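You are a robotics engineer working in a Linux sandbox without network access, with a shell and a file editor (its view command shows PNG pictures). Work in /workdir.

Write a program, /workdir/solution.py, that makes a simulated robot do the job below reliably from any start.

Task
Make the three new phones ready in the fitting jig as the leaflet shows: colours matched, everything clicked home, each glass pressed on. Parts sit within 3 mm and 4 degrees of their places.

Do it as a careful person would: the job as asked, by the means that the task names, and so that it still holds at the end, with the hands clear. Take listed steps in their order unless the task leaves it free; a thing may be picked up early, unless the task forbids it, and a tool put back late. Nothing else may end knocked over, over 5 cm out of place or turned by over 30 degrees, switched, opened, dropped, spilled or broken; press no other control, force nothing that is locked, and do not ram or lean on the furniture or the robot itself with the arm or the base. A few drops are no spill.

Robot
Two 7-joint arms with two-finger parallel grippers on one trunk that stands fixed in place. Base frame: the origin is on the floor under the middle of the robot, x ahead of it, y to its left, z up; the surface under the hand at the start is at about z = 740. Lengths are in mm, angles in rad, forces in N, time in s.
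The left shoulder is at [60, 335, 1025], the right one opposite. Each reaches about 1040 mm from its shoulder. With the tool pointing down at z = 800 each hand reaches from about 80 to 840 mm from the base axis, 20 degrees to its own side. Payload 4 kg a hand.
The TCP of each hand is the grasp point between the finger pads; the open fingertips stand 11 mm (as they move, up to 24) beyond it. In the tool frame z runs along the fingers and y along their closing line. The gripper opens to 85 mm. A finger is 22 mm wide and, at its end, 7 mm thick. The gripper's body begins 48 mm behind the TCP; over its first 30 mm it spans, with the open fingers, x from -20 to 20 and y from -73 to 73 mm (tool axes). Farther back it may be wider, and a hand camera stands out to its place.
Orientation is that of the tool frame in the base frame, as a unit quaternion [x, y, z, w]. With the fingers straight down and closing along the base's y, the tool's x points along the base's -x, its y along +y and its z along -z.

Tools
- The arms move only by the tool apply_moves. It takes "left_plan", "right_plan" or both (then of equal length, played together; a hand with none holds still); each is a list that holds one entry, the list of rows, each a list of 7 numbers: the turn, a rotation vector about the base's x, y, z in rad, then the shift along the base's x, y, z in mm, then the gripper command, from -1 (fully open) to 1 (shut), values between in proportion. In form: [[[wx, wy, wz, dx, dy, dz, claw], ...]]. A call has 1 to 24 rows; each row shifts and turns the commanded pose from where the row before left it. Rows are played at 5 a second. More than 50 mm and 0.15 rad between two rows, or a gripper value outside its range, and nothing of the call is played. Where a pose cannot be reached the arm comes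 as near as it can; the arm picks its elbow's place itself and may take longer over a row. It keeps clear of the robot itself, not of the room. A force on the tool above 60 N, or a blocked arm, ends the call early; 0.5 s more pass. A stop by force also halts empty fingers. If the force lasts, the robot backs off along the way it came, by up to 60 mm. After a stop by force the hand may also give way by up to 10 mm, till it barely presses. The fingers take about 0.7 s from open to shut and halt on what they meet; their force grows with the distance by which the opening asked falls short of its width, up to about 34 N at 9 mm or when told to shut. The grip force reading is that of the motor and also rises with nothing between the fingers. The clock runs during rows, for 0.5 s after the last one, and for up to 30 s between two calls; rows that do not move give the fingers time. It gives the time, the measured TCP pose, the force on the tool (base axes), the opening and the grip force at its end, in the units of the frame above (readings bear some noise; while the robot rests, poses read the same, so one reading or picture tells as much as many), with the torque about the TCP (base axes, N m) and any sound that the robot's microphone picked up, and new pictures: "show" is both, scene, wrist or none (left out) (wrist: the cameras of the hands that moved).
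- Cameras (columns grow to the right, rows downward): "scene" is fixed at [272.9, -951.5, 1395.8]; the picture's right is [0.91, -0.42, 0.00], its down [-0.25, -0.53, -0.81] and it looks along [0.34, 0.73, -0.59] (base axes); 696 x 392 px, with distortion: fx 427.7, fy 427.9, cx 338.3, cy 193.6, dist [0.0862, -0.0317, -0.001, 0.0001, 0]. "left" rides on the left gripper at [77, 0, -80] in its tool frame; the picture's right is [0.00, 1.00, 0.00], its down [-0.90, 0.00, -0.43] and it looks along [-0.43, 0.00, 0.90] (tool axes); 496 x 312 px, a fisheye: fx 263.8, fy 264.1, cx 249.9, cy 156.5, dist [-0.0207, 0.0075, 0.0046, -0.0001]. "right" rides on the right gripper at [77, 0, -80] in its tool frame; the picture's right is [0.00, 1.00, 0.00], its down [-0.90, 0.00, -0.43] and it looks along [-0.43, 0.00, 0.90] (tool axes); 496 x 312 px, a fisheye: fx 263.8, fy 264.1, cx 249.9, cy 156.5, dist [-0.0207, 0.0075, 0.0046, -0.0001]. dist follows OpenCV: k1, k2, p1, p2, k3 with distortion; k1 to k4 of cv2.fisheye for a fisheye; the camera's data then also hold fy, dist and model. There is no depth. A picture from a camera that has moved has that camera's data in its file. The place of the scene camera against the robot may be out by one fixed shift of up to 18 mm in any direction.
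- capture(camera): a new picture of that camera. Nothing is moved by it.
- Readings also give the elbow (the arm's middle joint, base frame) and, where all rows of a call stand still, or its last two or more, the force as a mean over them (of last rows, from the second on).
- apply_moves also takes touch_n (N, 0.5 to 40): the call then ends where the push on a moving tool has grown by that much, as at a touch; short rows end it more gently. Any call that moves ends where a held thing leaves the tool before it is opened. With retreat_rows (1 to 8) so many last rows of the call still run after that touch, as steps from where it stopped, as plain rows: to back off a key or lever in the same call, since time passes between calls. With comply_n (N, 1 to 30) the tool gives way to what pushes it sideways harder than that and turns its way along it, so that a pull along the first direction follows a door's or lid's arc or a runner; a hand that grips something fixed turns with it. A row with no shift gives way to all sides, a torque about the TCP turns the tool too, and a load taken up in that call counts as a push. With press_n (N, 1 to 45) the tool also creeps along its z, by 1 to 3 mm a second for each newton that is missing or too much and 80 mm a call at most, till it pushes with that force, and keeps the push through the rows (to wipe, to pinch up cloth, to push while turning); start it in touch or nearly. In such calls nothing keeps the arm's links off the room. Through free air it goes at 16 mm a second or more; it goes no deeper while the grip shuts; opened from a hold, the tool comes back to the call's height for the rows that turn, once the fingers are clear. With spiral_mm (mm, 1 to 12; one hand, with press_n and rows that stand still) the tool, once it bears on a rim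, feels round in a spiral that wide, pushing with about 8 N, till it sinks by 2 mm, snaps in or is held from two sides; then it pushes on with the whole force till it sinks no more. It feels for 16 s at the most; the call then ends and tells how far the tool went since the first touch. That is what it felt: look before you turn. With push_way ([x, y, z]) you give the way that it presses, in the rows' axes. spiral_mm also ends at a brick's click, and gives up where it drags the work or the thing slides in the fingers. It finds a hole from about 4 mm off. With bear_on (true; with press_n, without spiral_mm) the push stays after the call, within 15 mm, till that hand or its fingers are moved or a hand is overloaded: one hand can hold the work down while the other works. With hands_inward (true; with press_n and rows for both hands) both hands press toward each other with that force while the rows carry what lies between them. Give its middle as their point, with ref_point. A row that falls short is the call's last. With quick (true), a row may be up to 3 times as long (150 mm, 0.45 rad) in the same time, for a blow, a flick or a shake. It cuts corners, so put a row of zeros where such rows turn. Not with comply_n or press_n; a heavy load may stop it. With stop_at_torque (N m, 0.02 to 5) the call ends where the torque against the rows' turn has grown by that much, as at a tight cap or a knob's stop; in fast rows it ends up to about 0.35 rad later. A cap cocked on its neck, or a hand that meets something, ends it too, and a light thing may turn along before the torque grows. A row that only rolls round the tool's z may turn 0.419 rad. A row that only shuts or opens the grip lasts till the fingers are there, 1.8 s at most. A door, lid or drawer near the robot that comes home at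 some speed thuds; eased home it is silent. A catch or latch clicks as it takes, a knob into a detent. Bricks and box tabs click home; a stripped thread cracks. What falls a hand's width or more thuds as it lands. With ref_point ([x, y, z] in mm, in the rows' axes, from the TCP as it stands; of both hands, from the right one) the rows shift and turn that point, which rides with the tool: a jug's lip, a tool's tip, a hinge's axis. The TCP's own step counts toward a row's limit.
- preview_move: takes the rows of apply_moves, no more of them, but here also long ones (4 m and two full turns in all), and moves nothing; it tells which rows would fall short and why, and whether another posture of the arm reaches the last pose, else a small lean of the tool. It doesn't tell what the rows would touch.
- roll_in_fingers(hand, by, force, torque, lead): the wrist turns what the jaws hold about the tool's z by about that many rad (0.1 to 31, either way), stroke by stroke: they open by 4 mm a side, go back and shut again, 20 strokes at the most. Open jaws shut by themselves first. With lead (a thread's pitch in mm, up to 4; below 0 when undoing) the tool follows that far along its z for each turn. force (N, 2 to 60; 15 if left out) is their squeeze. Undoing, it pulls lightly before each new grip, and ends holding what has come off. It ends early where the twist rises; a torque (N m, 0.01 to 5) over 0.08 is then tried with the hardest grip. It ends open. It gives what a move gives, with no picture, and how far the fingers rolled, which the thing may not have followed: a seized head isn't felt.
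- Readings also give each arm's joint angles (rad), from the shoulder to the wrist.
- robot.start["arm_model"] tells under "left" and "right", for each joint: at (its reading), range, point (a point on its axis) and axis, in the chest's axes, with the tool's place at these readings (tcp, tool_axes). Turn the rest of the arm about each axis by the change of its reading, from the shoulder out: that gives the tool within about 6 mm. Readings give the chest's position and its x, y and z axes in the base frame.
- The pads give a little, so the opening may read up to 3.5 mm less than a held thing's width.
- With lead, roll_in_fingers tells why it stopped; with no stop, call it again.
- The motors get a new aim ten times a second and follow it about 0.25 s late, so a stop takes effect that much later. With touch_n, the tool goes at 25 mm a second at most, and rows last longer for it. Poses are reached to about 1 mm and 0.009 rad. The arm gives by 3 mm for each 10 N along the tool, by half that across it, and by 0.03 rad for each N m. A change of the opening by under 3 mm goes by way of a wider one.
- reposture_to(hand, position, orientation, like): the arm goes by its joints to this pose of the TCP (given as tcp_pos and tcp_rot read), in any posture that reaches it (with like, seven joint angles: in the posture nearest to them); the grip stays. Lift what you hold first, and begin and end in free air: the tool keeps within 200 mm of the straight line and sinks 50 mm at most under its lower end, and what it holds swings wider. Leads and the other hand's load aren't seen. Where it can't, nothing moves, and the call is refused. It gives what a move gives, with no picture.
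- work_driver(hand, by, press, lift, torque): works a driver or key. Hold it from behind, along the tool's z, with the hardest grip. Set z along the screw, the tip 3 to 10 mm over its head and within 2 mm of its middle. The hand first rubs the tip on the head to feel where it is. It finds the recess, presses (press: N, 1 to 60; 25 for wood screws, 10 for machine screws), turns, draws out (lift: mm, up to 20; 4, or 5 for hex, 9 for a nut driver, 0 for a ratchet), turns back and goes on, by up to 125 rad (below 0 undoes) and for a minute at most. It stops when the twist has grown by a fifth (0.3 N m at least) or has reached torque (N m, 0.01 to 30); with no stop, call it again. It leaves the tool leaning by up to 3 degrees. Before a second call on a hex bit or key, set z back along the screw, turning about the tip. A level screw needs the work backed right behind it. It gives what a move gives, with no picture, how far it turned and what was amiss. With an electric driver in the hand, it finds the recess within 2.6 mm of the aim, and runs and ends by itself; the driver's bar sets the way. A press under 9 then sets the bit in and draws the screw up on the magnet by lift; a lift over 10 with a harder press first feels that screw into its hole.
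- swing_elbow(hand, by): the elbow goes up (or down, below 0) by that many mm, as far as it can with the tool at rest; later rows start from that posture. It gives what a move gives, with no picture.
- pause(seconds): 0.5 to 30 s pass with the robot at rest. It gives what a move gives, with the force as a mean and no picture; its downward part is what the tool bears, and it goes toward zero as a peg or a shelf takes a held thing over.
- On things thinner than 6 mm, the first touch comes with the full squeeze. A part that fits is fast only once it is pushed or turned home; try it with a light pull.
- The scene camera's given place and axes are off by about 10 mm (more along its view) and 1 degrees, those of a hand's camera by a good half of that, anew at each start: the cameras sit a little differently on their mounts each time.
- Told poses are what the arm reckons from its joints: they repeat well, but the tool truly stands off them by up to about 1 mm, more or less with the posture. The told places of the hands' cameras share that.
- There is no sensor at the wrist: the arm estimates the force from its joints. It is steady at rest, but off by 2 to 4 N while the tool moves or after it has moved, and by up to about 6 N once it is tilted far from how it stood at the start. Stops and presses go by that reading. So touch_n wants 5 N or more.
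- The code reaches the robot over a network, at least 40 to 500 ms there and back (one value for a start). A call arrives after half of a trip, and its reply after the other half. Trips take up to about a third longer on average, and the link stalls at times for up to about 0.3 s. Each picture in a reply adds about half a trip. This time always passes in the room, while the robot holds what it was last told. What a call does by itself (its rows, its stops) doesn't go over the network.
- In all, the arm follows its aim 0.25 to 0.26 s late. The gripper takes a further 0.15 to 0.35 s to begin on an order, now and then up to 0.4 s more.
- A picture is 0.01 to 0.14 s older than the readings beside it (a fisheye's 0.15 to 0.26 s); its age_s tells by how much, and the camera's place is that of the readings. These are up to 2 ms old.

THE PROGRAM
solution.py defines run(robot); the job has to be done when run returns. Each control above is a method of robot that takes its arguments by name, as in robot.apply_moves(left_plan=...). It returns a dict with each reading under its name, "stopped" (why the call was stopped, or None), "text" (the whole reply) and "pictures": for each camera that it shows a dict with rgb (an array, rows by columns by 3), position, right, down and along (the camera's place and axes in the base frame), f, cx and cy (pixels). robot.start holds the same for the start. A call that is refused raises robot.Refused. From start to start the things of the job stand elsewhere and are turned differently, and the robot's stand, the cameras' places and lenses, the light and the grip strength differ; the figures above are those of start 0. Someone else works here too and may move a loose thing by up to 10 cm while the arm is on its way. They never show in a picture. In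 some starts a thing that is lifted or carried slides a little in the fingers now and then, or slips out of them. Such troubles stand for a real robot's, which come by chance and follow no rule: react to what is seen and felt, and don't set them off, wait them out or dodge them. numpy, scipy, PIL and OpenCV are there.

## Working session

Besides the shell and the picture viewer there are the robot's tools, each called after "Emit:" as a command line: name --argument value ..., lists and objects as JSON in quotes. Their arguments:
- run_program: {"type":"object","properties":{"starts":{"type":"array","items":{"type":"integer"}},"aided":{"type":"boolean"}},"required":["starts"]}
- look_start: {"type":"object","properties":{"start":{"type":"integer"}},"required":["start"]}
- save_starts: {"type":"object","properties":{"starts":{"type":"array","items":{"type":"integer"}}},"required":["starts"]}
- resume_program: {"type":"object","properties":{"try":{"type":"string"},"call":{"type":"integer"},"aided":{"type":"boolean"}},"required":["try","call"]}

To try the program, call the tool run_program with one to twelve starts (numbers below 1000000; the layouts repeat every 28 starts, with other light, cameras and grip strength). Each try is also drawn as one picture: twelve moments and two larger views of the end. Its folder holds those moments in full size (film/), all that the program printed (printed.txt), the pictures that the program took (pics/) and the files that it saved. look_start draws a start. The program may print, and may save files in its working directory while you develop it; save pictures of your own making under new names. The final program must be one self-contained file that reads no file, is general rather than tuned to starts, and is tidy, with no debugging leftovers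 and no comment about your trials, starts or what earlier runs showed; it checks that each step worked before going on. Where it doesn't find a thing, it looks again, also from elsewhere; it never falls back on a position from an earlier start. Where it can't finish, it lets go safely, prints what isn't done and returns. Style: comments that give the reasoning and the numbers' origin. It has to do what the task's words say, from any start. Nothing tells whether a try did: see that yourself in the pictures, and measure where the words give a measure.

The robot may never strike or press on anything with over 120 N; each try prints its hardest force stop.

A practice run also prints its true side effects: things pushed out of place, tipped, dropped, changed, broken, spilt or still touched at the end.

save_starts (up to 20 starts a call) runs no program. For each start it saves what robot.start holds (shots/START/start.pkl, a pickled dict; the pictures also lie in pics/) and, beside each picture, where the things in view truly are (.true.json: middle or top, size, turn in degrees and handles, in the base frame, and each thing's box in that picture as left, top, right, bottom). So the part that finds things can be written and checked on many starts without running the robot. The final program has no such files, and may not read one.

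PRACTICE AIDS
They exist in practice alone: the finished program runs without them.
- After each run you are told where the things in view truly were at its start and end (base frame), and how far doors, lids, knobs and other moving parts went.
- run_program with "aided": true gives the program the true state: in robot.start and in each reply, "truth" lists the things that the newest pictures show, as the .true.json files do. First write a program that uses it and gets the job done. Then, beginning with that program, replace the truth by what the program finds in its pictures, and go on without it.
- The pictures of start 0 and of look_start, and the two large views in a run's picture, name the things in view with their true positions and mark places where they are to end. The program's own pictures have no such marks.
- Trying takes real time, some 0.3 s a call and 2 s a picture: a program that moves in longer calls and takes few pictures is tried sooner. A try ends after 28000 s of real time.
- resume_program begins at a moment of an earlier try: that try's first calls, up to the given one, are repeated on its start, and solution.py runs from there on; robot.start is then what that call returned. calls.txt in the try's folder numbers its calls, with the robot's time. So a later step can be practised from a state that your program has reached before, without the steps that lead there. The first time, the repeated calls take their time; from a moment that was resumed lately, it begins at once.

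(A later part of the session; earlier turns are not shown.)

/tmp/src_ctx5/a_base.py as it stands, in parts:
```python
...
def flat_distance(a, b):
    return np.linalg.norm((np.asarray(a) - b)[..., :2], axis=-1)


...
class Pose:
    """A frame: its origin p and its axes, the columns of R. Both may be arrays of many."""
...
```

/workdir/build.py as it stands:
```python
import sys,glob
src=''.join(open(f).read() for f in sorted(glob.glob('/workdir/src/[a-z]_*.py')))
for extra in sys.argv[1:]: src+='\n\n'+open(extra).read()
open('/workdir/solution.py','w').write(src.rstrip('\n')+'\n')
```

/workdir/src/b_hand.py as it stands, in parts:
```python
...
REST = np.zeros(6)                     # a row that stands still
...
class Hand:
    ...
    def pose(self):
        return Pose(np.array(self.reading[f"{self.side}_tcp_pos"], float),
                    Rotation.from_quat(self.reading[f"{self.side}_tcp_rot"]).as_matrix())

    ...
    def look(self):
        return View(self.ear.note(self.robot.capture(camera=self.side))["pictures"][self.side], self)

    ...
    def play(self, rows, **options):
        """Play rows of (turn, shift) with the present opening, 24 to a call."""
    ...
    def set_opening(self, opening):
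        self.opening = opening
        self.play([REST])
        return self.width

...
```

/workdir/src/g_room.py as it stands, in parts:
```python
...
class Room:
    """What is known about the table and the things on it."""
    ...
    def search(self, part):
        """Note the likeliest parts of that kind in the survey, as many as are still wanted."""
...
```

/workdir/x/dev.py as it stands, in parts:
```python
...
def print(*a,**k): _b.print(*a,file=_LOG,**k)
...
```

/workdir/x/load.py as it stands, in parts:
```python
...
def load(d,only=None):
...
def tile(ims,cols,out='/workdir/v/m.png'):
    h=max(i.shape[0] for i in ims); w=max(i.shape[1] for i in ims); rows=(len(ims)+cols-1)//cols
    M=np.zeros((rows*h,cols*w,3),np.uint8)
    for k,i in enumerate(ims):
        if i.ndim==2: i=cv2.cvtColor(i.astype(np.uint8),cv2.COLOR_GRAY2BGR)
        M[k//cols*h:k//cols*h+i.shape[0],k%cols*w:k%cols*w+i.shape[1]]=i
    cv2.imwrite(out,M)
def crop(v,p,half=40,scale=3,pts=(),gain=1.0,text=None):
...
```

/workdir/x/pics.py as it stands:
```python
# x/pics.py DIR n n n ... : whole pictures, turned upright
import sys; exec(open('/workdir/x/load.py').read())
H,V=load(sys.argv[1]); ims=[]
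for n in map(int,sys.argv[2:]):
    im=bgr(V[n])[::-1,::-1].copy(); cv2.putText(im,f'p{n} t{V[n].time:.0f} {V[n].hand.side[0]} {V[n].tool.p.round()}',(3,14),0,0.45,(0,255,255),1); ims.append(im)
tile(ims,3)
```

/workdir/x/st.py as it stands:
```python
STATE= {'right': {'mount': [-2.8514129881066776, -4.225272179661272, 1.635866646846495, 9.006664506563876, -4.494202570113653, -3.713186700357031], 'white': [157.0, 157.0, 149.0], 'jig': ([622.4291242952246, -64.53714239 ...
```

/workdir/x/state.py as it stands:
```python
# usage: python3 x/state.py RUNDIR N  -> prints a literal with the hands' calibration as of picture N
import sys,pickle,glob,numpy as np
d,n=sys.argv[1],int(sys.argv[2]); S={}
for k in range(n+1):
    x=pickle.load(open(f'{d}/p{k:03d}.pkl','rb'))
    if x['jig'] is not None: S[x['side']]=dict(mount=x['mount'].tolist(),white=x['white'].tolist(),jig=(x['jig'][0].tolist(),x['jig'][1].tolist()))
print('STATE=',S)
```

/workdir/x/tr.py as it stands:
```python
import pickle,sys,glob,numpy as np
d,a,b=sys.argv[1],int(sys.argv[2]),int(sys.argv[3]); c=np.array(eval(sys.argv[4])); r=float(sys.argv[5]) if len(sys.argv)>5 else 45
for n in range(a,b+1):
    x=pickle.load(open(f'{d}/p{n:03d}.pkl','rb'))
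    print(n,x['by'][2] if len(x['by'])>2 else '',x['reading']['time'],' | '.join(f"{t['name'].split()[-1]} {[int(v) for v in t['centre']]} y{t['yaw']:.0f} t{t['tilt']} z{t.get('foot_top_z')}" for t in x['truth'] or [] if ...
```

```bash
cd /workdir; python3 x/tr.py runs/021_start62 28 57 "(720,-10)" 45 | cut -c1-120 | awk '{k=$5 $6 $7; if(k!=p) print; p=k}'; sed -n '/== park pink/,/== park green/p' runs/021_start62/log.txt | cut -c1-140 | grep -v "hole at" | head -40
```

```text
28 locate_button 160.0 button [695, -15, 754] y-102 t1 z[744.0, 764.0] | holder [694, -15, 745] y-90 t0 z[740.0, 750.0]
== park pink t=162.8 pic 31
   p31 button score 0.46 near [ 757.  -135.5] [ 744.5 -136.1  746.2] y83.4 t91.9| true-est [-1.5  0.2  0.7] yaw -2 tilt 90
   no plan
   plan right pick 2 put 2 goal [420.  60. 747.] y90.0 t90.0
   took w13.7
      >> r t 199.4 [416.8  59.1 768.3] ['TOUCH']
   release [420.5  60.1 747.6] y89.8 t90.1 F [-1.2, 0.1, 2.3] w13.7 joints 0
   p35 button score 0.50 near [420.5  60.1] [447.9  73.8 748. ] y-168.2 t90.1| true-est [-0.4 -0.7 -1. ] yaw 103 tilt 90
   plan left pick 15 put 57 goal [696.3  67.9 758.6] y150.7 t17.2
   took w14.1
      >> l t 242.9 [687.4  78.9 778.5] ['TOUCH']
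   release [696.5  67.9 760.7] y150.2 t17.0 F [0.3, -1.6, 3.0] w13.7 joints 0
   p39 button score 0.45 near [696.5  67.9] [704.5  60.4 758.3] y176.9 t91.8| true-est [ 0.1 -0.4 -1.4] yaw 84 tilt 90
   plan right pick 17 put 57 goal [695.5  72.9 758.6] y-74.3 t17.2
   took w13.7
      >> r t 294.2 [693.3  57.4 776.7] ['TOUCH']
   release [695.8  71.6 759. ] y-74.3 t16.8 F [2.8, -0.1, 2.6] w13.7 joints 0
   p43 button score 0.59 near [695.8  71.6] [693.5  75.2 759.4] y-44.4 t17.5| true-est [-0.  -1.4 -0.5] yaw -12 tilt 21
== park green t=309.6 pic 46Traceback (most recent call last):
  File "/workdir/x/tr.py", line 5, in <module>
    print(n,x['by'][2] if len(x['by'])>2 else '',x['reading']['time'],' | '.join(f"{t['name'].split()[-1]} {[int(v) for v in t['centre']]} y{t['yaw']:.0f} t{t['tilt']} z{t.get('foot_top_z')}" for t in x['truth'] or [] if np.linalg.norm(np.array(t['centre'][:2])-c)<r))
                                                                      ~~~~~~~~~~^^^^^^^^^^^^^^^^^^^^^^^^^^^^^^^^^^^^^^^^^^^^^^^^^^^^^^^^^^^^^^^^^^^^^^^^^^^^^^^^^^^^^^^^^^^^^^^^^^^^^^^^^^^^^^^^^^^^^^^^^^^^^^^^^^^^^^^^^^^^^^^^^^^^^^^^^^^^^^^^^^^^^^^^^^^^^^^^^^^^^^^^^^^
  File "/workdir/x/tr.py", line 5, in <genexpr>
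    print(n,x['by'][2] if len(x['by'])>2 else '',x['reading']['time'],' | '.join(f"{t['name'].split()[-1]} {[int(v) for v in t['centre']]} y{t['yaw']:.0f} t{t['tilt']} z{t.get('foot_top_z')}" for t in x['truth'] or [] if np.linalg.norm(np.array(t['centre'][:2])-c)<r))
                                                                                                                                             ~^^^^^^^
KeyError: 'yaw'
```

```bash
cd /workdir; sed -i "s/t\['yaw'\]:.0f} t{t\['tilt'\]}/t.get('yaw',0):.0f} t{t.get('tilt')}/" x/tr.py; python3 x/tr.py runs/021_start62 28 57 "(720,-10)" 45 | cut -c1-120 | awk '{k=$5 $6 $7; if(k!=p) print; p=k}'; python3 x/pics.py runs/021_start62 45 50 51 52 55 56
```

```text
28 locate_button 160.0 button [695, -15, 754] y-102 t1 z[744.0, 764.0] | holder [694, -15, 745] y-90 t0 z[740.0, 750.0]
31 locate_button 169.2 button [696, -14, 755] y-104 t9 z[744.0, 766.0] | strap [744, -28, 760] y0 tNone zNone
32 locate_button 170.9 button [702, -11, 758] y-116 t51 z[746.0, 769.0]
33 locate_button 172.2 button [728, -7, 748] y-120 t51 z[734.0, 762.0]
34 g 183.4 button [738, -14, 748] y-123 t51 z[734.0, 762.0]
```

View /workdir/v/m.png

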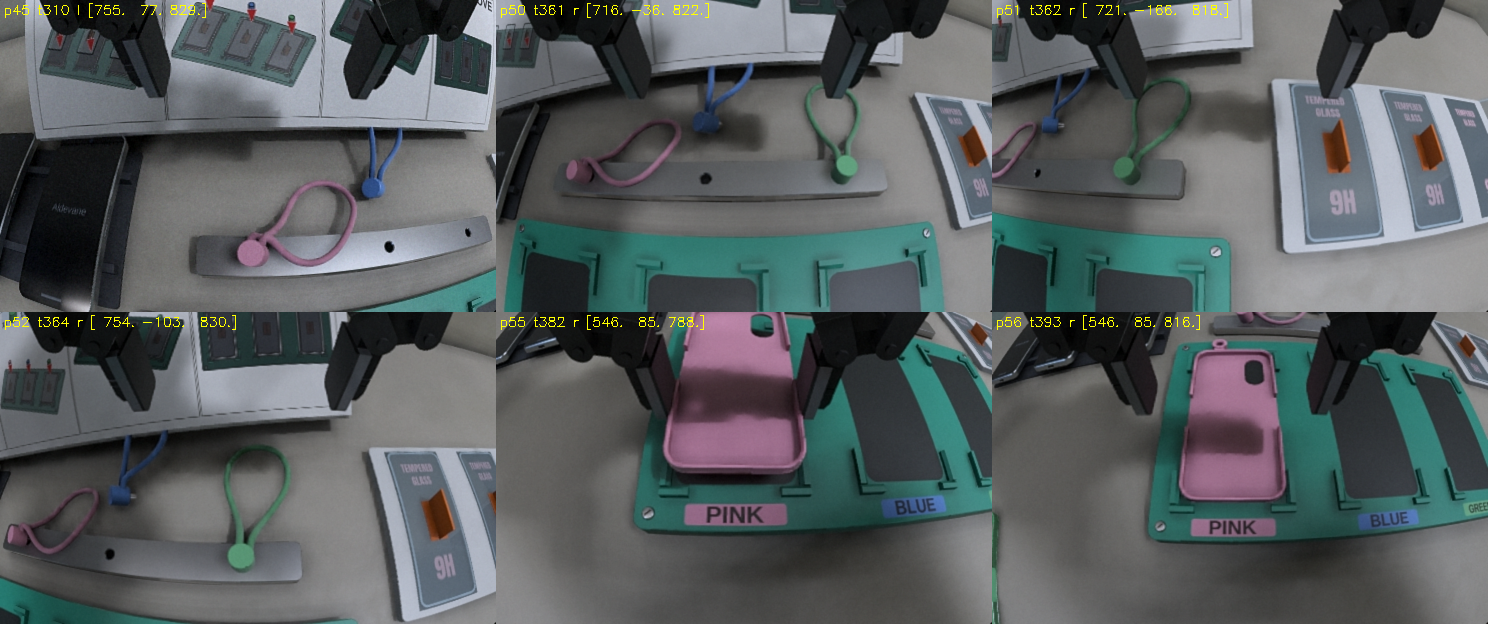

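```bash
cd /workdir; sed -n '/== park blue t=183/,/== pink case/p' runs/021_start73/log.txt | cut -c1-150 | grep -v "stops so far"; sed -n '/== pin blue/,$p' runs/021_start73/log.txt | cut -c1-150 | grep -v "stops so far" | head -22
```

```text
== park blue t=183.5 pic 31
   p31 button score 0.51 near [557.5 139. ] [555.1 140.2 751.6] y167.5 t49.4| true-est [ 0.  -0.  -0.6] yaw 166 tilt 52
   plan left pick 28 put 14 goal [691.3 -65.  758.6] y31.1 t17.2
   took w14.1
      >> l t 230.7 [693.4 -57.2 782. ] ['TOUCH']
   hole at [-0.1  0.3  0.6]
   release [691.2 -64.8 759.2] y31.1 t17.2 F [0.5, -1.8, 1.7] w14.1 joints 0
   p35 button score 0.51 near [691.2 -64.8] [684.8 -74.2 757.8] y-64.5 t95.4| true-est [-0.9  0.  -1.1] yaw 45 tilt 90
   plan right pick 20 put 57 goal [694.7 -60.7 758.6] y-105.7 t17.2
   took w13.7
      >> r t 293.2 [694.9 -77.1 776.8] ['TOUCH']
      >> r t 300.1 [694.1 -75.  776.6] ['TOUCH']
      >> r t 307.0 [694.4 -78.7 776.5] ['TOUCH']
      >> r t 313.6 [696.7 -77.3 776.5] ['TOUCH']
      >> r t 320.9 [692.8 -76.9 776.4] ['TOUCH']
      >> r t 327.6 [694.2 -73.6 776.5] ['TOUCH']
      >> r t 335.0 [695.4 -80.5 774.3] ['TOUCH']
   hole at [ 0.8 -3.4  1.2]
   release [695.4 -64.1 759.8] y-105.5 t17.2 F [0.0, 0.2, 1.9] w13.7 joints 0
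   p39 button score 0.59 near [695.4 -64.1] [699.7 -49.4 757.4] y-158.2 t83.9| true-est [-0.1 -1.6 -0.1] yaw -84 tilt 90
   plan left pick 16 put 59 goal [695.7 -66.1 757.9] y104.8 t8.0
   took w14.1
      >> l t 391.8 [687.  -53.8 777.7] ['TOUCH']
   hole at [0.4 0.  2.3]
   release [696.  -66.2 760.2] y104.5 t7.9 F [4.2, -0.8, -0.1] w14.1 joints 0
   p43 button score 0.50 near [696.  -66.2] [705.7 -72.9 756.6] y-139.5 t84.9| true-est [-0.3 -0.9  0.7] yaw 143 tilt 90
   no plan
   plan right pick 4 put 7 goal [420. -60. 747.] y90.0 t90.0
   took w13.7
      >> r t 445.3 [410.2 -57.3 767.9] ['TOUCH']
   release [420.5 -60.1 747.5] y90.5 t90.3 F [-0.3, -1.1, 1.1] w13.7 joints 0
   p47 button score 0.60 near [420.5 -60.1] [423.1 -57.8 748. ] y112.0 t94.1| true-est [-0.1 -0.8 -1.2] yaw 9 tilt 90
   plan left pick 19 put 57 goal [694.6 -68.2 758.6] y105.7 t17.2
   took w13.7
      >> l t 490.0 [695.9 -51.9 774.4] ['TOUCH']
   hole at [-0.2 -0.   1.3]
   release [694.5 -68.2 759.9] y105.8 t17.1 F [2.8, 1.7, 3.2] w13.7 joints 0
   p51 button score 0.50 near [694.5 -68.2] [704.3 -80.4 756.9] y152.0 t87.7| true-est [-0.2 -0.7  0.3] yaw 134 tilt 91
   plan right pick 1 put 0 goal [420. -60. 747.] y39.6 t90.0
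   took w13.7
      >> r t 536.2 [416.1 -60.4 767.7] ['TOUCH']
   release [419.8 -60.1 747. ] y-56.1 t90.0 F [-1.7, 0.0, 1.3] w13.7 joints 0
== park green t=539.3 pic 55
   p55 button score 0.46 near [562.   92.5] [548.   94.2 750.6] y106.2 t52.2| true-est [-0.3 -1.4 -0.8] yaw 111 tilt 51
   plan left pick 34 put 36 goal [ 696.1 -150.   757.9] y-90.0 t8.0
      >> l t 575.4 [537.8 104.3 773.4] ['TOUCH']
Setback: the fingers met something over the green strap's button.
== park green t=578.1 pic 59
   p59 button score 0.47 near [548.   94.2] [548.4  93.9 750.1] y82.5 t54.9| true-est [-0.7 -1.1 -0.4] yaw 112 tilt 51
   no plan
   no plan
   cord plan left [608.5 117.5 765.9] y180.0 t0.0
      >> l t 606.8 [609.  117.6 764. ] ['TOUCH']
   release [ 419.8 -140.3  745.7] y0.0 t0.1 F [-0.1, -1.1, 3.1] w3.3 joints 0
   p63 button score 0.54 near [ 419.8 -140.3] [ 421.9 -173.   746.2] y-158.8 t88.5| true-est [-1.6 -0.7  0.9] yaw -64 tilt 90
   plan right pick 13 put 57 goal [ 695.  -145.7  758.6] y-74.3 t17.2
   took w13.7
      >> r t 676.0 [ 693.8 -161.8  777.3] ['TOUCH']
      >> r t 683.2 [ 693.7 -160.   777.3] ['TOUCH']
      >> r t 690.4 [ 693.1 -163.5  776.9] ['TOUCH']
      >> r t 697.1 [ 695.9 -161.3  777.6] ['TOUCH']
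      >> r t 703.8 [ 691.1 -161.5  777.4] ['TOUCH']
      >> r t 710.9 [ 693.6 -158.9  777.4] ['TOUCH']
      >> r t 718.6 [ 693.  -165.2  773.6] ['TOUCH']
   hole at [-0.4 -3.2  0.5]
   release [ 694.6 -148.9  759.1] y-74.3 t17.1 F [-1.1, 1.9, 1.0] w13.7 joints 0
   p67 button score 0.58 near [ 694.6 -148.9] [ 692.7 -152.2  759. ] y27.4 t25.7| true-est [-0.7 -1.1 -0.3] yaw 33 tilt 23
   plan right pick 19 put 7 goal [ 695. -149.  757.] y0.0 t0.0
   took w14.4
      >> r t 760.3 [ 694.8 -146.8  782.3] ['TOUCH']
   hole at [-0.3 -0.5  1.3]
   release [ 694.8 -149.3  758.3] y0.3 t0.4 F [-0.8, 0.1, 1.4] w14.4 joints 0
   p71 button score 0.62 near [ 694.8 -149.3] [ 694.2 -149.5  757.8] y-0.1 t7.0| true-est [-0.6 -0.6 -0.8] yaw 4 tilt 0
== pink case -> pink t=772.6 pic 74
== pin blue t=1635.4 pic 168
   p168 button score 0.57 near [419.8 -60.1] [421.7 -59.9 747.1] y159.2 t93.4| true-est [-0.7 -1.  -0.3] yaw 0 tilt 90
   no plan
== park blue t=1651.8 pic 171
   p171 button score 0.59 near [421.7 -59.9] [421.5 -60.5 747.2] y168.5 t92.6| true-est [-0.5 -0.5 -0.3] yaw 0 tilt 90
   plan right pick 3 put 0 goal [420. -80. 747.] y39.6 t90.0
   took w13.7
      >> r t 1691.8 [416.4 -79.8 768. ] ['TOUCH']
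   release [420.1 -79.7 747.3] y13.4 t89.8 F [-1.5, -0.2, 2.3] w13.7 joints 7
Setback: the blue strap's button had to be set upright first.
== pin blue t=1697.4 pic 175
   p175 button score 0.59 near [420.1 -79.7] [420.5 -80.1 747. ] y-101.3 t92.9| true-est [-0.5 -0.9 -0.1] yaw 0 tilt 90
   no plan
== park blue t=1710.7 pic 178
   p178 button score 0.57 near [420.5 -80.1] [420.5 -80.7 748. ] y-107.6 t93.1| true-est [-0.5 -0.2 -1.1] yaw 0 tilt 90
   plan right pick 3 put 3 goal [420. -80. 747.] y-90.0 t90.0
   took w13.7
      >> r t 1750.1 [416.  -81.3 768.8] ['TOUCH']
   release [419.7 -80.2 748.1] y-90.2 t90.1 F [-0.9, -0.3, 1.3] w13.7 joints 7
Setback: the blue strap's button had to be set upright first.
== pin blue t=1755.9 pic 182
   p182 button score 0.61 near [419.7 -80.2] [421.4 -79.6 747.4] y-166.1 t93.5| true-est [-0.4 -0.4 -0.6] yaw 0 tilt 90
```

```bash
cd /workdir; cat > x/btnstat.py <<'E'
# outcome of every placement of a button in the holder: pick tilt, put lean, goal tilt, release offset -> next true tilt
import re,sys,glob
for d in sys.argv[1:]:
    L=open(d+'/log.txt').read().splitlines(); last=None; plan=None; hole=None; n=0; step=''
    for l in L:
        if l.startswith('=='): step=l[3:7]
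        m=re.search(r'button score .*\] y(\S+) t(\S+)\| true-est (\[.*\]) yaw \S+ tilt (\d+)',l)
        if m:
            if hole: print(d[-2:],step,'from t%3s'%last,plan,'touches',n,hole,'-> tilt',m[4]); hole=None
            last=m[4]; n=0
        m=re.search(r'plan (\w+) pick (\d+) put (\d+) goal \[.*\] y(\S+) t(\S+)',l)
        if m: plan=f'{m[1][0]} pick {m[2]:>2} put {m[3]:>2} gy {float(m[4]):4.0f} gt {float(m[5]):2.0f}'
        if 'TOUCH' in l: n+=1
        if 'hole at' in l: hole=l.split('at')[1]
E
python3 x/btnstat.py runs/021_* | awk '$4>30 || $NF>8'
```

```text
57 park from t 53 r pick  9 put 59 gy -165 gt  8 touches 3  [-1.9  0.9  2.2] -> tilt 0
57 park from t  0 r pick 11 put  7 gy  -15 gt  0 touches 1  [0.7 0.3 0.3] -> tilt 0
57 park from t  7 r pick 18 put 14 gy    0 gt  0 touches 1  [0.1 0.3 0.7] -> tilt 6
57 park from t 10 r pick  9 put  7 gy    0 gt  0 touches 2  [-1.4  2.   0.2] -> tilt 0
57 park from t 90 l pick 16 put 57 gy  164 gt 17 touches 2  [-2.4  0.4  0.5] -> tilt 25
57 park from t 25 r pick 21 put 14 gy   15 gt  0 touches 1  [0.7 0.  1.9] -> tilt 8
57 pin  from t  8 r pick 10 put  0 gy    0 gt  0 touches 1  [0.5 0.1 1.5] -> tilt 0
59 park from t 90 r pick 19 put 57 gy -106 gt 17 touches 16  [-1.8 -3.7  2.8] -> tilt 90
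59 park from t 90 r pick 14 put 57 gy  -74 gt 17 touches 0  [ 0.4 -1.1 -0.1] -> tilt 90
59 park from t 90 r pick 18 put 57 gy  -74 gt 17 touches 0  [ 0.1 -0.2  1.2] -> tilt 46
59 park from t 90 r pick  9 put 57 gy  -29 gt 17 touches 1  [0.2 0.1 2.1] -> tilt 0
59 park from t 90 l pick 13 put 57 gy -149 gt 17 touches 1  [ 0.3 -0.2  1.5] -> tilt 0
59 park from t  0 l pick  4 put  0 gy    0 gt  0 touches 2  [-1.8 -0.4  0.8] -> tilt 0
59 pin  from t  0 l pick  4 put  7 gy    0 gt  0 touches 1  [-0.1  0.   1. ] -> tilt 0
59 pin  from t  0 l pick  3 put  7 gy    0 gt  0 touches 1  [-0.3 -0.3  2.3] -> tilt 0
59 pin  from t 90 l pick 19 put 58 gy   74 gt 17 touches 3  [0.2 1.7 1. ] -> tilt 3
60 park from t 51 r pick 31 put 22 gy    0 gt  0 touches 0  [ 0.9 -0.   0.4] -> tilt 0
60 park from t 52 l pick 23 put 46 gy   30 gt  8 touches 1  [-0.2 -0.4  0.8] -> tilt 90
60 park from t 90 l pick 17 put 57 gy  136 gt 17 touches 1  [-0.2  0.7 -0.7] -> tilt 17
60 park from t 17 l pick 33 put 29 gy  -30 gt  0 touches 1  [0.7 0.5 0.8] -> tilt 7
60 park from t  5 l pick 13 put  7 gy    0 gt  0 touches 1  [ 0.  -0.8  1. ] -> tilt 0
60 pin  from t  0 l pick 11 put  7 gy    0 gt  0 touches 1  [0.4 0.1 0.9] -> tilt 0
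60 pin  from t 10 l pick 23 put  7 gy    0 gt  0 touches 1  [ 0.8 -0.1  2.4] -> tilt 1
60 pin  from t  0 r pick  5 put  0 gy    0 gt  0 touches 2  [ 1.7 -0.1  2.7] -> tilt 0
61 park from t  0 l pick  5 put  7 gy    0 gt  0 touches 1  [-0.4  0.1  1.2] -> tilt 0
61 park from t  0 l pick 10 put  7 gy  -15 gt  0 touches 1  [-0.1  0.5  1. ] -> tilt 0
61 park from t 90 l pick 19 put 57 gy   14 gt 17 touches 1  [ 0.6 -0.1  2.9] -> tilt 52
61 park from t 52 r pick 24 put 29 gy   15 gt  0 touches 0  [ 0.3 -0.2  0.5] -> tilt 0
61 park from t  1 r pick 10 put 14 gy    0 gt  0 touches 1  [-1.8 -1.3 -0.1] -> tilt 0
61 pin  from t  0 l pick  5 put  0 gy    0 gt  0 touches 1  [0.2 0.4 0.6] -> tilt 0
61 pin  from t  0 l pick 12 put  7 gy    0 gt  0 touches 2  [-2.1 -0.2  2.5] -> tilt 0
61 pin  from t  0 r pick  5 put  0 gy    0 gt  0 touches 1  [0.1 0.1 1.2] -> tilt 0
62 park from t 12 r pick 12 put  7 gy    0 gt  0 touches 0  [0.6 0.3 1.4] -> tilt 1
62 park from t 90 l pick 15 put 57 gy  151 gt 17 touches 1  [0.3 0.1 2. ] -> tilt 90
62 park from t 90 r pick 17 put 57 gy  -74 gt 17 touches 1  [ 0.3 -1.4  0.3] -> tilt 21
62 park from t  1 l pick 17 put 14 gy    0 gt  0 touches 0  [ 0.6 -0.3  0.2] -> tilt 0
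62 pin  from t 21 l pick 11 put  7 gy    0 gt  0 touches 3  [-2.1  0.   1.5] -> tilt 0
62 pin  from t 51 l pick 11 put 49 gy  -45 gt  3 touches 2  [ 1.1  2.  -0.9] -> tilt 0
62 pin  from t  0 r pick  4 put  7 gy    0 gt  0 touches 1  [ 0.3  0.3 -0.3] -> tilt 0
62 pin  from t  0 r pick  5 put  7 gy    0 gt  0 touches 6  [4.2 0.4 3.1] -> tilt 5
62 pin  from t  5 r pick  4 put  0 gy    0 gt  0 touches 4  [-0.2  1.4  0. ] -> tilt 0
62 pin  from t  0 r pick  2 put  7 gy    0 gt  0 touches 1  [-0.3  0.3  2.2] -> tilt 0
62 pin  from t  0 r pick  3 put  7 gy    0 gt  0 touches 1  [-0.1  0.6  0.3] -> tilt 0
62 pin  from t  0 r pick  2 put  7 gy    0 gt  0 touches 1  [ 0.1 -0.1 -0.1] -> tilt 0
64 park from t  8 l pick 13 put  0 gy    0 gt  0 touches 3  [ 0.5 -2.4  1.7] -> tilt 0
64 park from t 53 r pick 36 put 10 gy  -30 gt  8 touches 3  [-1.4  1.1  0.8] -> tilt 1
64 park from t  0 r pick  7 put  0 gy    0 gt  0 touches 3  [-1.4 -1.1  1.7] -> tilt 0
64 pin  from t  0 l pick  3 put  0 gy    0 gt  0 touches 1  [ 0.4 -0.3  0.7] -> tilt 0
64 park from t 90 l pick 19 put 57 gy   90 gt 17 touches 1  [0.1 0.2 0.7] -> tilt 19
64 park from t 19 r pick 24 put  7 gy    0 gt  0 touches 0  [ 0.1  0.6 -0.7] -> tilt 0
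64 pin  from t  0 r pick  6 put  0 gy    0 gt  0 touches 3  [-1.6  1.3  2. ] -> tilt 0
64 pin  from t  0 r pick  5 put  7 gy    0 gt  0 touches 2  [-1.9  0.   1.3] -> tilt 0
66 park from t 17 r pick 10 put  7 gy  -15 gt  0 touches 8  [ 1.6 -2.4  1.2] -> tilt 0
66 park from t  1 r pick 10 put  8 gy   15 gt  8 touches 1  [ 1.3 -0.5  2.3] -> tilt 0
66 park from t 52 r pick  3 put 46 gy  -15 gt  8 touches 1  [ 0.7 -0.2  0.1] -> tilt 0
66 pin  from t  0 r pick 11 put  7 gy    0 gt  0 touches 1  [ 0.2  0.  -0.4] -> tilt 0
66 pin  from t  0 r pick  3 put  0 gy    0 gt  0 touches 2  [-1.3  0.4  0.4] -> tilt 0
66 pin  from t  0 r pick  2 put  0 gy    0 gt  0 touches 1  [ 0.6 -0.1  0.2] -> tilt 0
68 park from t 10 l pick 11 put  7 gy    0 gt  0 touches 3  [-1.5  0.9  0.7] -> tilt 0
68 park from t  1 l pick  3 put  7 gy    0 gt  0 touches 6  [-0.7  2.8  1.4] -> tilt 0
68 park from t  1 r pick  4 put  0 gy    0 gt  0 touches 0  [-0.  -0.3  1.2] -> tilt 0
68 pin  from t  0 l pick  5 put  7 gy    0 gt  0 touches 0  [-0.5  0.2  0.8] -> tilt 0
68 pin  from t  0 l pick  6 put  0 gy    0 gt  0 touches 1  [ 0.8 -0.   1.7] -> tilt 0
68 pin  from t  0 r pick  2 put  7 gy    0 gt  0 touches 1  [0.3 0.6 1. ] -> tilt 0
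72 park from t 52 r pick  3 put 38 gy  -30 gt  8 touches 2  [-0.2  2.3 -0.2] -> tilt 16
72 park from t  0 r pick  9 put  7 gy    0 gt  0 touches 1  [ 2.   0.2 -0.2] -> tilt 0
72 park from t  0 r pick 11 put  7 gy    0 gt  0 touches 0  [ 0.4 -0.3 -0. ] -> tilt 0
72 park from t 90 r pick 15 put 57 gy  166 gt 17 touches 1  [ 1.5 -0.7  0. ] -> tilt 2
72 park from t  2 r pick  4 put  0 gy    0 gt  0 touches 1  [0.3 0.2 0.8] -> tilt 0
72 pin  from t  0 r pick 10 put  7 gy    0 gt  0 touches 1  [0.6 0.4 0.8] -> tilt 0
72 pin  from t 19 r pick 10 put 13 gy   -0 gt  3 touches 4  [-1.1 -0.9  1. ] -> tilt 0
72 pin  from t  0 r pick  4 put  0 gy    0 gt  0 touches 1  [0.1 0.1 0.1] -> tilt 0
73 park from t  0 l pick  5 put  7 gy    0 gt  0 touches 2  [-0.7  1.8  0.8] -> tilt 0
73 park from t 52 l pick 28 put 14 gy   31 gt 17 touches 1  [-0.1  0.3  0.6] -> tilt 90
73 park from t 90 r pick 20 put 57 gy -106 gt 17 touches 7  [ 0.8 -3.4  1.2] -> tilt 90
73 park from t 90 l pick 16 put 59 gy  105 gt  8 touches 1  [0.4 0.  2.3] -> tilt 90
73 park from t 90 l pick 19 put 57 gy  106 gt 17 touches 1  [-0.2 -0.   1.3] -> tilt 91
73 park from t 90 r pick 13 put 57 gy  -74 gt 17 touches 7  [-0.4 -3.2  0.5] -> tilt 23
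73 park from t 23 r pick 19 put  7 gy    0 gt  0 touches 1  [-0.3 -0.5  1.3] -> tilt 0
73 pin  from t  0 l pick  4 put  0 gy    0 gt  0 touches 1  [-0.1 -0.8  1. ] -> tilt 0
73 pin  from t  1 r pick  4 put  7 gy    0 gt  0 touches 1  [0.7 0.2 0.9] -> tilt 0
74 park from t 90 r pick 17 put 57 gy   -0 gt 17 touches 3  [-1.  -2.1  0.6] -> tilt 0
74 park from t 90 r pick 15 put 57 gy  -14 gt 17 touches 0  [ 0.2 -0.6  0.8] -> tilt 0
74 park from t 90 l pick 15 put 59 gy  -30 gt  8 touches 0  [-0.1 -0.3  0.9] -> tilt 3
74 park from t  3 r pick  9 put  7 gy  -15 gt  0 touches 1  [ 0.4 -0.1  1. ] -> tilt 0
74 pin  from t  0 l pick  6 put  0 gy    0 gt  0 touches 0  [ 0.  -0.2  0.6] -> tilt 0
74 pin  from t  0 r pick 10 put  7 gy    0 gt  0 touches 1  [ 0.2 -0.3  0.7] -> tilt 0
74 pin  from t  0 r pick  4 put  0 gy    0 gt  0 touches 1  [-0.3  0.3  2.2] -> tilt 0
75 park from t 12 r pick 22 put  7 gy    0 gt  0 touches 1  [-0.2  0.1  2.6] -> tilt 2
75 park from t 51 r pick 26 put 22 gy    0 gt  0 touches 1  [ 0.5 -0.2  1.3] -> tilt 0
75 park from t  2 r pick  7 put  7 gy    0 gt  0 touches 4  [-1.7  0.4  3.1] -> tilt 0
75 pin  from t  0 r pick 18 put 14 gy    0 gt  0 touches 3  [-1.7  0.8  3.1] -> tilt 0
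75 pin  from t  0 r pick  5 put  0 gy    0 gt  0 touches 8  [-1.6  0.5  7.5] -> tilt 0
```

```bash
cd /workdir; grep -nE " (230\.7|391\.8|490\.0|335\.0) s" runs/021_start73/calls.txt; python3 x/state.py runs/021_start73 30 > x/st.py; cat > x/exp_rel.py <<'E'
def setup(robot):
    room=Room(robot)
    for h in room.hands:
        s=STATE[h.side]; h.mount=np.array(s['mount']); h.white=np.array(s['white']); h.jig=Pose(*map(np.array,s['jig']))
    return room
def tr(h,tag):
    v=h.look(); print(tag,'p%d'%v.n,h.pose.p,h.width,[(t['centre'],t['tilt']) for t in v.truth if t['name']=='strap button' and flat_distance(t['centre'],h.pose.p)<70])
def run(robot):
    room=setup(robot); h=min(room.hands,key=lambda h:h.width); h.opening=0.0
    tr(h,'held'); h.set_opening(28.0); tr(h,'open')
    way=Z if MODE=='up' else -h.pose.R[:,2]
    for k in range(4):
        h.play([[0,0,0,*(5*way)]]*2+[REST]); tr(h,f'back{k}')
    h.play([[0,0,0,0,0,15]]*3+[REST]); tr(h,'up')
E
echo "MODE='up'" > x/mode.py; python3 build.py x/dev.py x/st.py x/mode.py x/exp_rel.py
```

```text
110:110 230.7 s apply_moves
160:160 335.0 s apply_moves
184:184 391.8 s apply_moves
228:228 490.0 s apply_moves
```

Emit:
resume_program --try "021_start73" --call 184 --aided true

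```text
start 73: the program ran to its end; ended at 404 s after 13 calls; force stops 0; side effects: none; picture: runs/023_start73/film.png
truly, at the start (base frame, mm): compact case middle [519.0, 145.0, 743.0], turned -90.0 degrees; screen glass middle [700.0, -316.0, 757.0], turned -91.0 degrees; compact case middle [505.0, 354.0, 743.0], turned -106.0 degrees; screen glass middle [699.0, -396.0, 757.0], turned -91.0 degrees; compact case middle [475.0, 237.0, 743.0], turned -100.0 degrees; screen glass middle [775.0, -494.0, 756.0], turned -87.0 degrees; compact phone middle [712.0, 323.0, 755.0], turned -90.0 degrees; front bumper middle [406.0, -263.0, 754.0], turned -68.0 degrees; strap button middle [619.0, 130.0, 750.0], turned 179.0 degrees; compact phone middle [712.0, 235.0, 755.0], turned -90.0 degrees; front bumper middle [439.0, -347.0, 754.0], turned -68.0 degrees; strap button middle [553.0, 141.0, 749.0], turned 76.0 degrees; compact phone middle [712.0, 147.0, 755.0], turned -90.0 degrees; front bumper middle [473.0, -431.0, 754.0], turned -68.0 degrees; strap button middle [555.0, 90.0, 755.0], turned 10.0 degrees; hand strap middle [555.0, 116.0, 750.0]
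truly, at the end (base frame, mm): compact case middle [519.0, 145.0, 743.0], turned -90.0 degrees; screen glass middle [700.0, -316.0, 757.0], turned -91.0 degrees; compact case middle [505.0, 354.0, 743.0], turned -106.0 degrees; screen glass middle [699.0, -396.0, 757.0], turned -91.0 degrees; compact case middle [475.0, 237.0, 743.0], turned -100.0 degrees; screen glass middle [775.0, -494.0, 756.0], turned -87.0 degrees; front bumper middle [406.0, -263.0, 754.0], turned -68.0 degrees; front bumper middle [439.0, -347.0, 754.0], turned -68.0 degrees; strap button middle [703.0, -71.0, 757.0], turned 53.0 degrees; compact phone middle [712.0, 147.0, 755.0], turned -90.0 degrees; front bumper middle [473.0, -431.0, 754.0], turned -68.0 degrees; hand strap middle [680.0, -55.0, 754.0]; strap holder middle [694.0, -65.0, 745.0], turned -90.0 degrees; hand strap middle [740.0, 37.0, 745.0]; leaflet middle [896.0, -65.0, 873.0], turned -90.0 degrees; phone rest middle [712.0, 235.0, 745.0], turned -90.0 degrees
```

```bash
cd /workdir; cat runs/023_start73/log.txt | cut -c1-160; cat > x/zoom.py <<'E'
# x/zoom.py DIR "(x,y,z)" half n n n : crops round a point
import sys; exec(open('/workdir/x/load.py').read())
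H,V=load(sys.argv[1]); p=eval(sys.argv[2]); half=int(sys.argv[3])
for v in V:
    if v.hand.white is None: v.hand.white=np.array([140,140,140.])
tile([crop(V[n],p,half,190/half,text=f'p{n}') for n in map(int,sys.argv[4:])],4)
E
python3 x/zoom.py runs/023_start73 "(694,-65,760)" 80 0 1 2 3 4 5 6
```

```text
held p0 [687.1 -53.7 777.7] 14.1 [([696.0, -66.0, 755.0], 14)]
open p1 [687.  -53.6 777.4] 28.5 [([695.0, -66.0, 755.0], 12)]
back0 p2 [686.8 -53.9 788. ] 28.5 [([698.0, -68.0, 757.0], 50)]
back1 p3 [686.9 -54.3 797.7] 28.5 [([703.0, -71.0, 757.0], 90)]
back2 p4 [687.4 -53.7 807.7] 28.5 [([703.0, -71.0, 757.0], 90)]
back3 p5 [687.  -53.8 818.2] 28.5 [([703.0, -71.0, 757.0], 90)]
up p6 [687.3 -53.5 862.8] 28.5 [([703.0, -71.0, 757.0], 90)]
```

View /workdir/v/m.png

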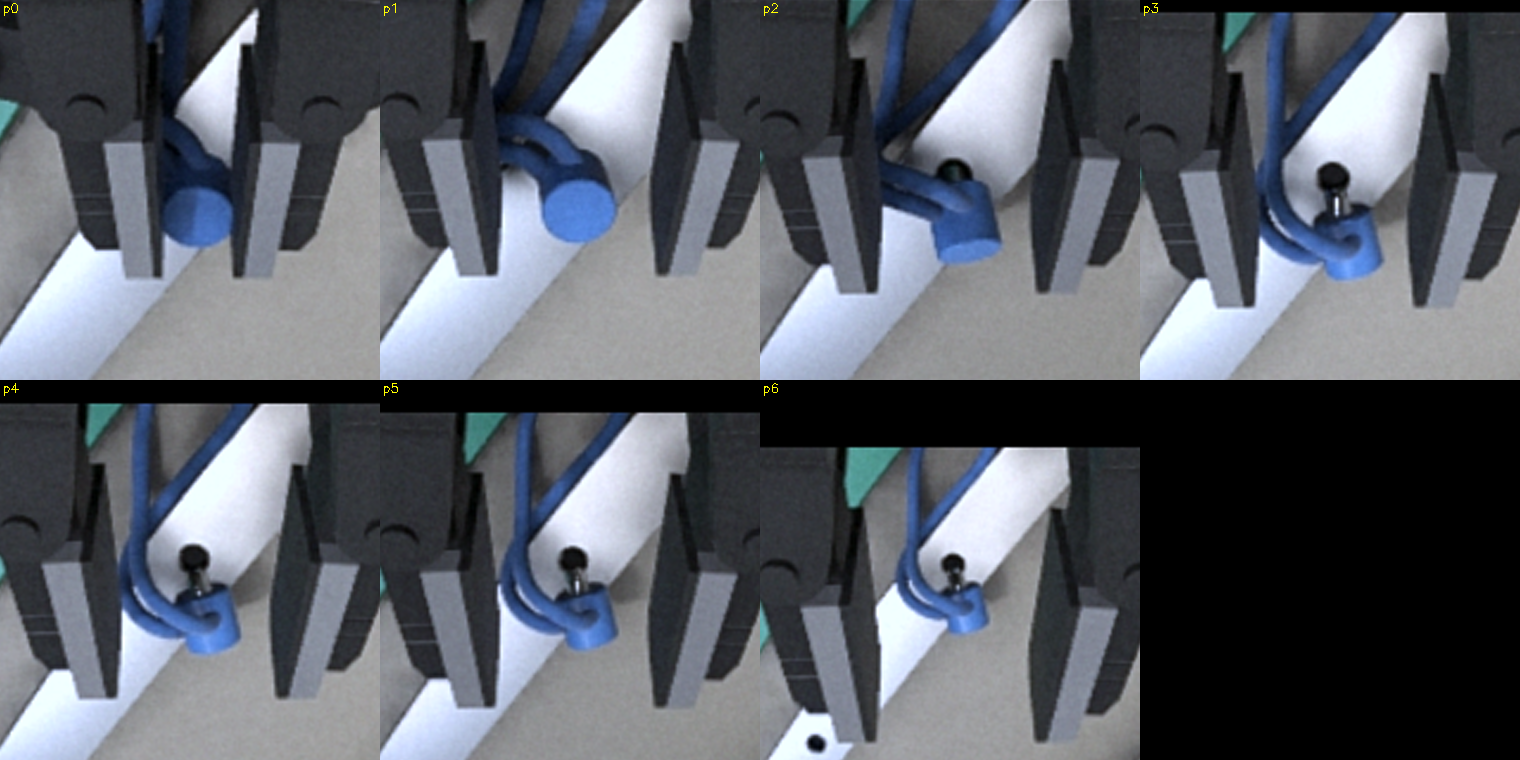

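```bash
cd /workdir; sed -i "s/h.set_opening(28.0)/h.set_opening(WIDE)/" x/exp_rel.py; echo "MODE='up'; WIDE=56.0" > x/mode.py; python3 build.py x/dev.py x/st.py x/mode.py x/exp_rel.py
```

```text
(no output)
```

Emit:
resume_program --try "021_start73" --call 184 --aided true

```text
start 73: the program ran to its end; ended at 404 s after 13 calls; force stops 0; side effects: none; picture: runs/024_start73/film.png
truly, at the start (base frame, mm): compact case middle [519.0, 145.0, 743.0], turned -90.0 degrees; screen glass middle [700.0, -316.0, 757.0], turned -91.0 degrees; compact case middle [505.0, 354.0, 743.0], turned -106.0 degrees; screen glass middle [699.0, -396.0, 757.0], turned -91.0 degrees; compact case middle [475.0, 237.0, 743.0], turned -100.0 degrees; screen glass middle [775.0, -494.0, 756.0], turned -87.0 degrees; compact phone middle [712.0, 323.0, 755.0], turned -90.0 degrees; front bumper middle [406.0, -263.0, 754.0], turned -68.0 degrees; strap button middle [619.0, 130.0, 750.0], turned 179.0 degrees; compact phone middle [712.0, 235.0, 755.0], turned -90.0 degrees; front bumper middle [439.0, -347.0, 754.0], turned -68.0 degrees; strap button middle [553.0, 141.0, 749.0], turned 76.0 degrees; compact phone middle [712.0, 147.0, 755.0], turned -90.0 degrees; front bumper middle [473.0, -431.0, 754.0], turned -68.0 degrees; strap button middle [555.0, 90.0, 755.0], turned 10.0 degrees; hand strap middle [555.0, 116.0, 750.0]
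truly, at the end (base frame, mm): compact case middle [519.0, 145.0, 743.0], turned -90.0 degrees; screen glass middle [700.0, -316.0, 757.0], turned -91.0 degrees; compact case middle [505.0, 354.0, 743.0], turned -106.0 degrees; screen glass middle [699.0, -396.0, 757.0], turned -91.0 degrees; compact case middle [475.0, 237.0, 743.0], turned -100.0 degrees; screen glass middle [775.0, -494.0, 756.0], turned -87.0 degrees; front bumper middle [406.0, -263.0, 754.0], turned -68.0 degrees; strap button middle [694.0, 20.0, 754.0], turned -94.0 degrees; front bumper middle [439.0, -347.0, 754.0], turned -68.0 degrees; strap button middle [696.0, -66.0, 756.0], turned 67.0 degrees; compact phone middle [712.0, 147.0, 755.0], turned -90.0 degrees; front bumper middle [473.0, -431.0, 754.0], turned -68.0 degrees; hand strap middle [675.0, -51.0, 752.0]; strap holder middle [694.0, -65.0, 745.0], turned -90.0 degrees; hand strap middle [740.0, 37.0, 745.0]; leaflet middle [896.0, -65.0, 873.0], turned -90.0 degrees
```

```bash
cd /workdir; cat runs/024_start73/log.txt | cut -c1-160; echo "MODE='back'; WIDE=28.0" > x/mode.py; python3 build.py x/dev.py x/st.py x/mode.py x/exp_rel.py
```

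```text
held p0 [687.1 -53.7 777.7] 14.1 [([696.0, -66.0, 755.0], 14)]
open p1 [687.1 -53.8 777.2] 55.9 [([696.0, -66.0, 756.0], 25)]
back0 p2 [686.9 -54.1 787.4] 55.9 [([696.0, -66.0, 756.0], 25)]
back1 p3 [687.1 -53.8 797.9] 55.9 [([696.0, -66.0, 756.0], 25)]
back2 p4 [687.  -54.5 807.6] 55.9 [([696.0, -66.0, 756.0], 25)]
back3 p5 [687.9 -53.8 817.9] 55.9 [([696.0, -66.0, 756.0], 25)]
up p6 [687.2 -53.4 862.5] 55.9 [([696.0, -66.0, 756.0], 25)]
```

Emit:
resume_program --try "021_start73" --call 184 --aided true

```text
start 73: the program ran to its end; ended at 404 s after 13 calls; force stops 0; side effects: none; picture: runs/025_start73/film.png
truly, at the start (base frame, mm): compact case middle [519.0, 145.0, 743.0], turned -90.0 degrees; screen glass middle [700.0, -316.0, 757.0], turned -91.0 degrees; compact case middle [505.0, 354.0, 743.0], turned -106.0 degrees; screen glass middle [699.0, -396.0, 757.0], turned -91.0 degrees; compact case middle [475.0, 237.0, 743.0], turned -100.0 degrees; screen glass middle [775.0, -494.0, 756.0], turned -87.0 degrees; compact phone middle [712.0, 323.0, 755.0], turned -90.0 degrees; front bumper middle [406.0, -263.0, 754.0], turned -68.0 degrees; strap button middle [619.0, 130.0, 750.0], turned 179.0 degrees; compact phone middle [712.0, 235.0, 755.0], turned -90.0 degrees; front bumper middle [439.0, -347.0, 754.0], turned -68.0 degrees; strap button middle [553.0, 141.0, 749.0], turned 76.0 degrees; compact phone middle [712.0, 147.0, 755.0], turned -90.0 degrees; front bumper middle [473.0, -431.0, 754.0], turned -68.0 degrees; strap button middle [555.0, 90.0, 755.0], turned 10.0 degrees; hand strap middle [555.0, 116.0, 750.0]
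truly, at the end (base frame, mm): compact case middle [519.0, 145.0, 743.0], turned -90.0 degrees; screen glass middle [700.0, -316.0, 757.0], turned -91.0 degrees; compact case middle [505.0, 354.0, 743.0], turned -106.0 degrees; screen glass middle [699.0, -396.0, 757.0], turned -91.0 degrees; compact case middle [475.0, 237.0, 743.0], turned -100.0 degrees; screen glass middle [775.0, -494.0, 756.0], turned -87.0 degrees; front bumper middle [406.0, -263.0, 754.0], turned -68.0 degrees; front bumper middle [439.0, -347.0, 754.0], turned -68.0 degrees; strap button middle [702.0, -72.0, 757.0], turned 50.0 degrees; compact phone middle [712.0, 147.0, 755.0], turned -90.0 degrees; front bumper middle [473.0, -431.0, 754.0], turned -68.0 degrees; hand strap middle [680.0, -55.0, 755.0]; strap holder middle [694.0, -65.0, 745.0], turned -90.0 degrees; hand strap middle [740.0, 37.0, 745.0]; leaflet middle [896.0, -65.0, 873.0], turned -90.0 degrees; phone rest middle [712.0, 235.0, 745.0], turned -90.0 degrees
```

```bash
cd /workdir; cat runs/025_start73/log.txt | cut -c1-160
```

```text
held p0 [687.1 -53.7 777.7] 14.1 [([696.0, -66.0, 755.0], 14)]
open p1 [687.  -53.6 777.5] 28.5 [([695.0, -66.0, 755.0], 12)]
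back0 p2 [681.3 -47.3 782.8] 28.5 [([694.0, 20.0, 754.0], 0), ([696.0, -65.0, 756.0], 17)]
back1 p3 [676.6 -40.6 788.2] 28.5 [([702.0, -72.0, 757.0], 90)]
back2 p4 [671.8 -33.2 793.1] 28.5 [([702.0, -72.0, 757.0], 90)]
back3 p5 [666.3 -26.5 798.4] 28.5 [([702.0, -72.0, 757.0], 90)]
up p6 [666.5 -26.4 843.7] 28.5 [([702.0, -72.0, 757.0], 90)]
```

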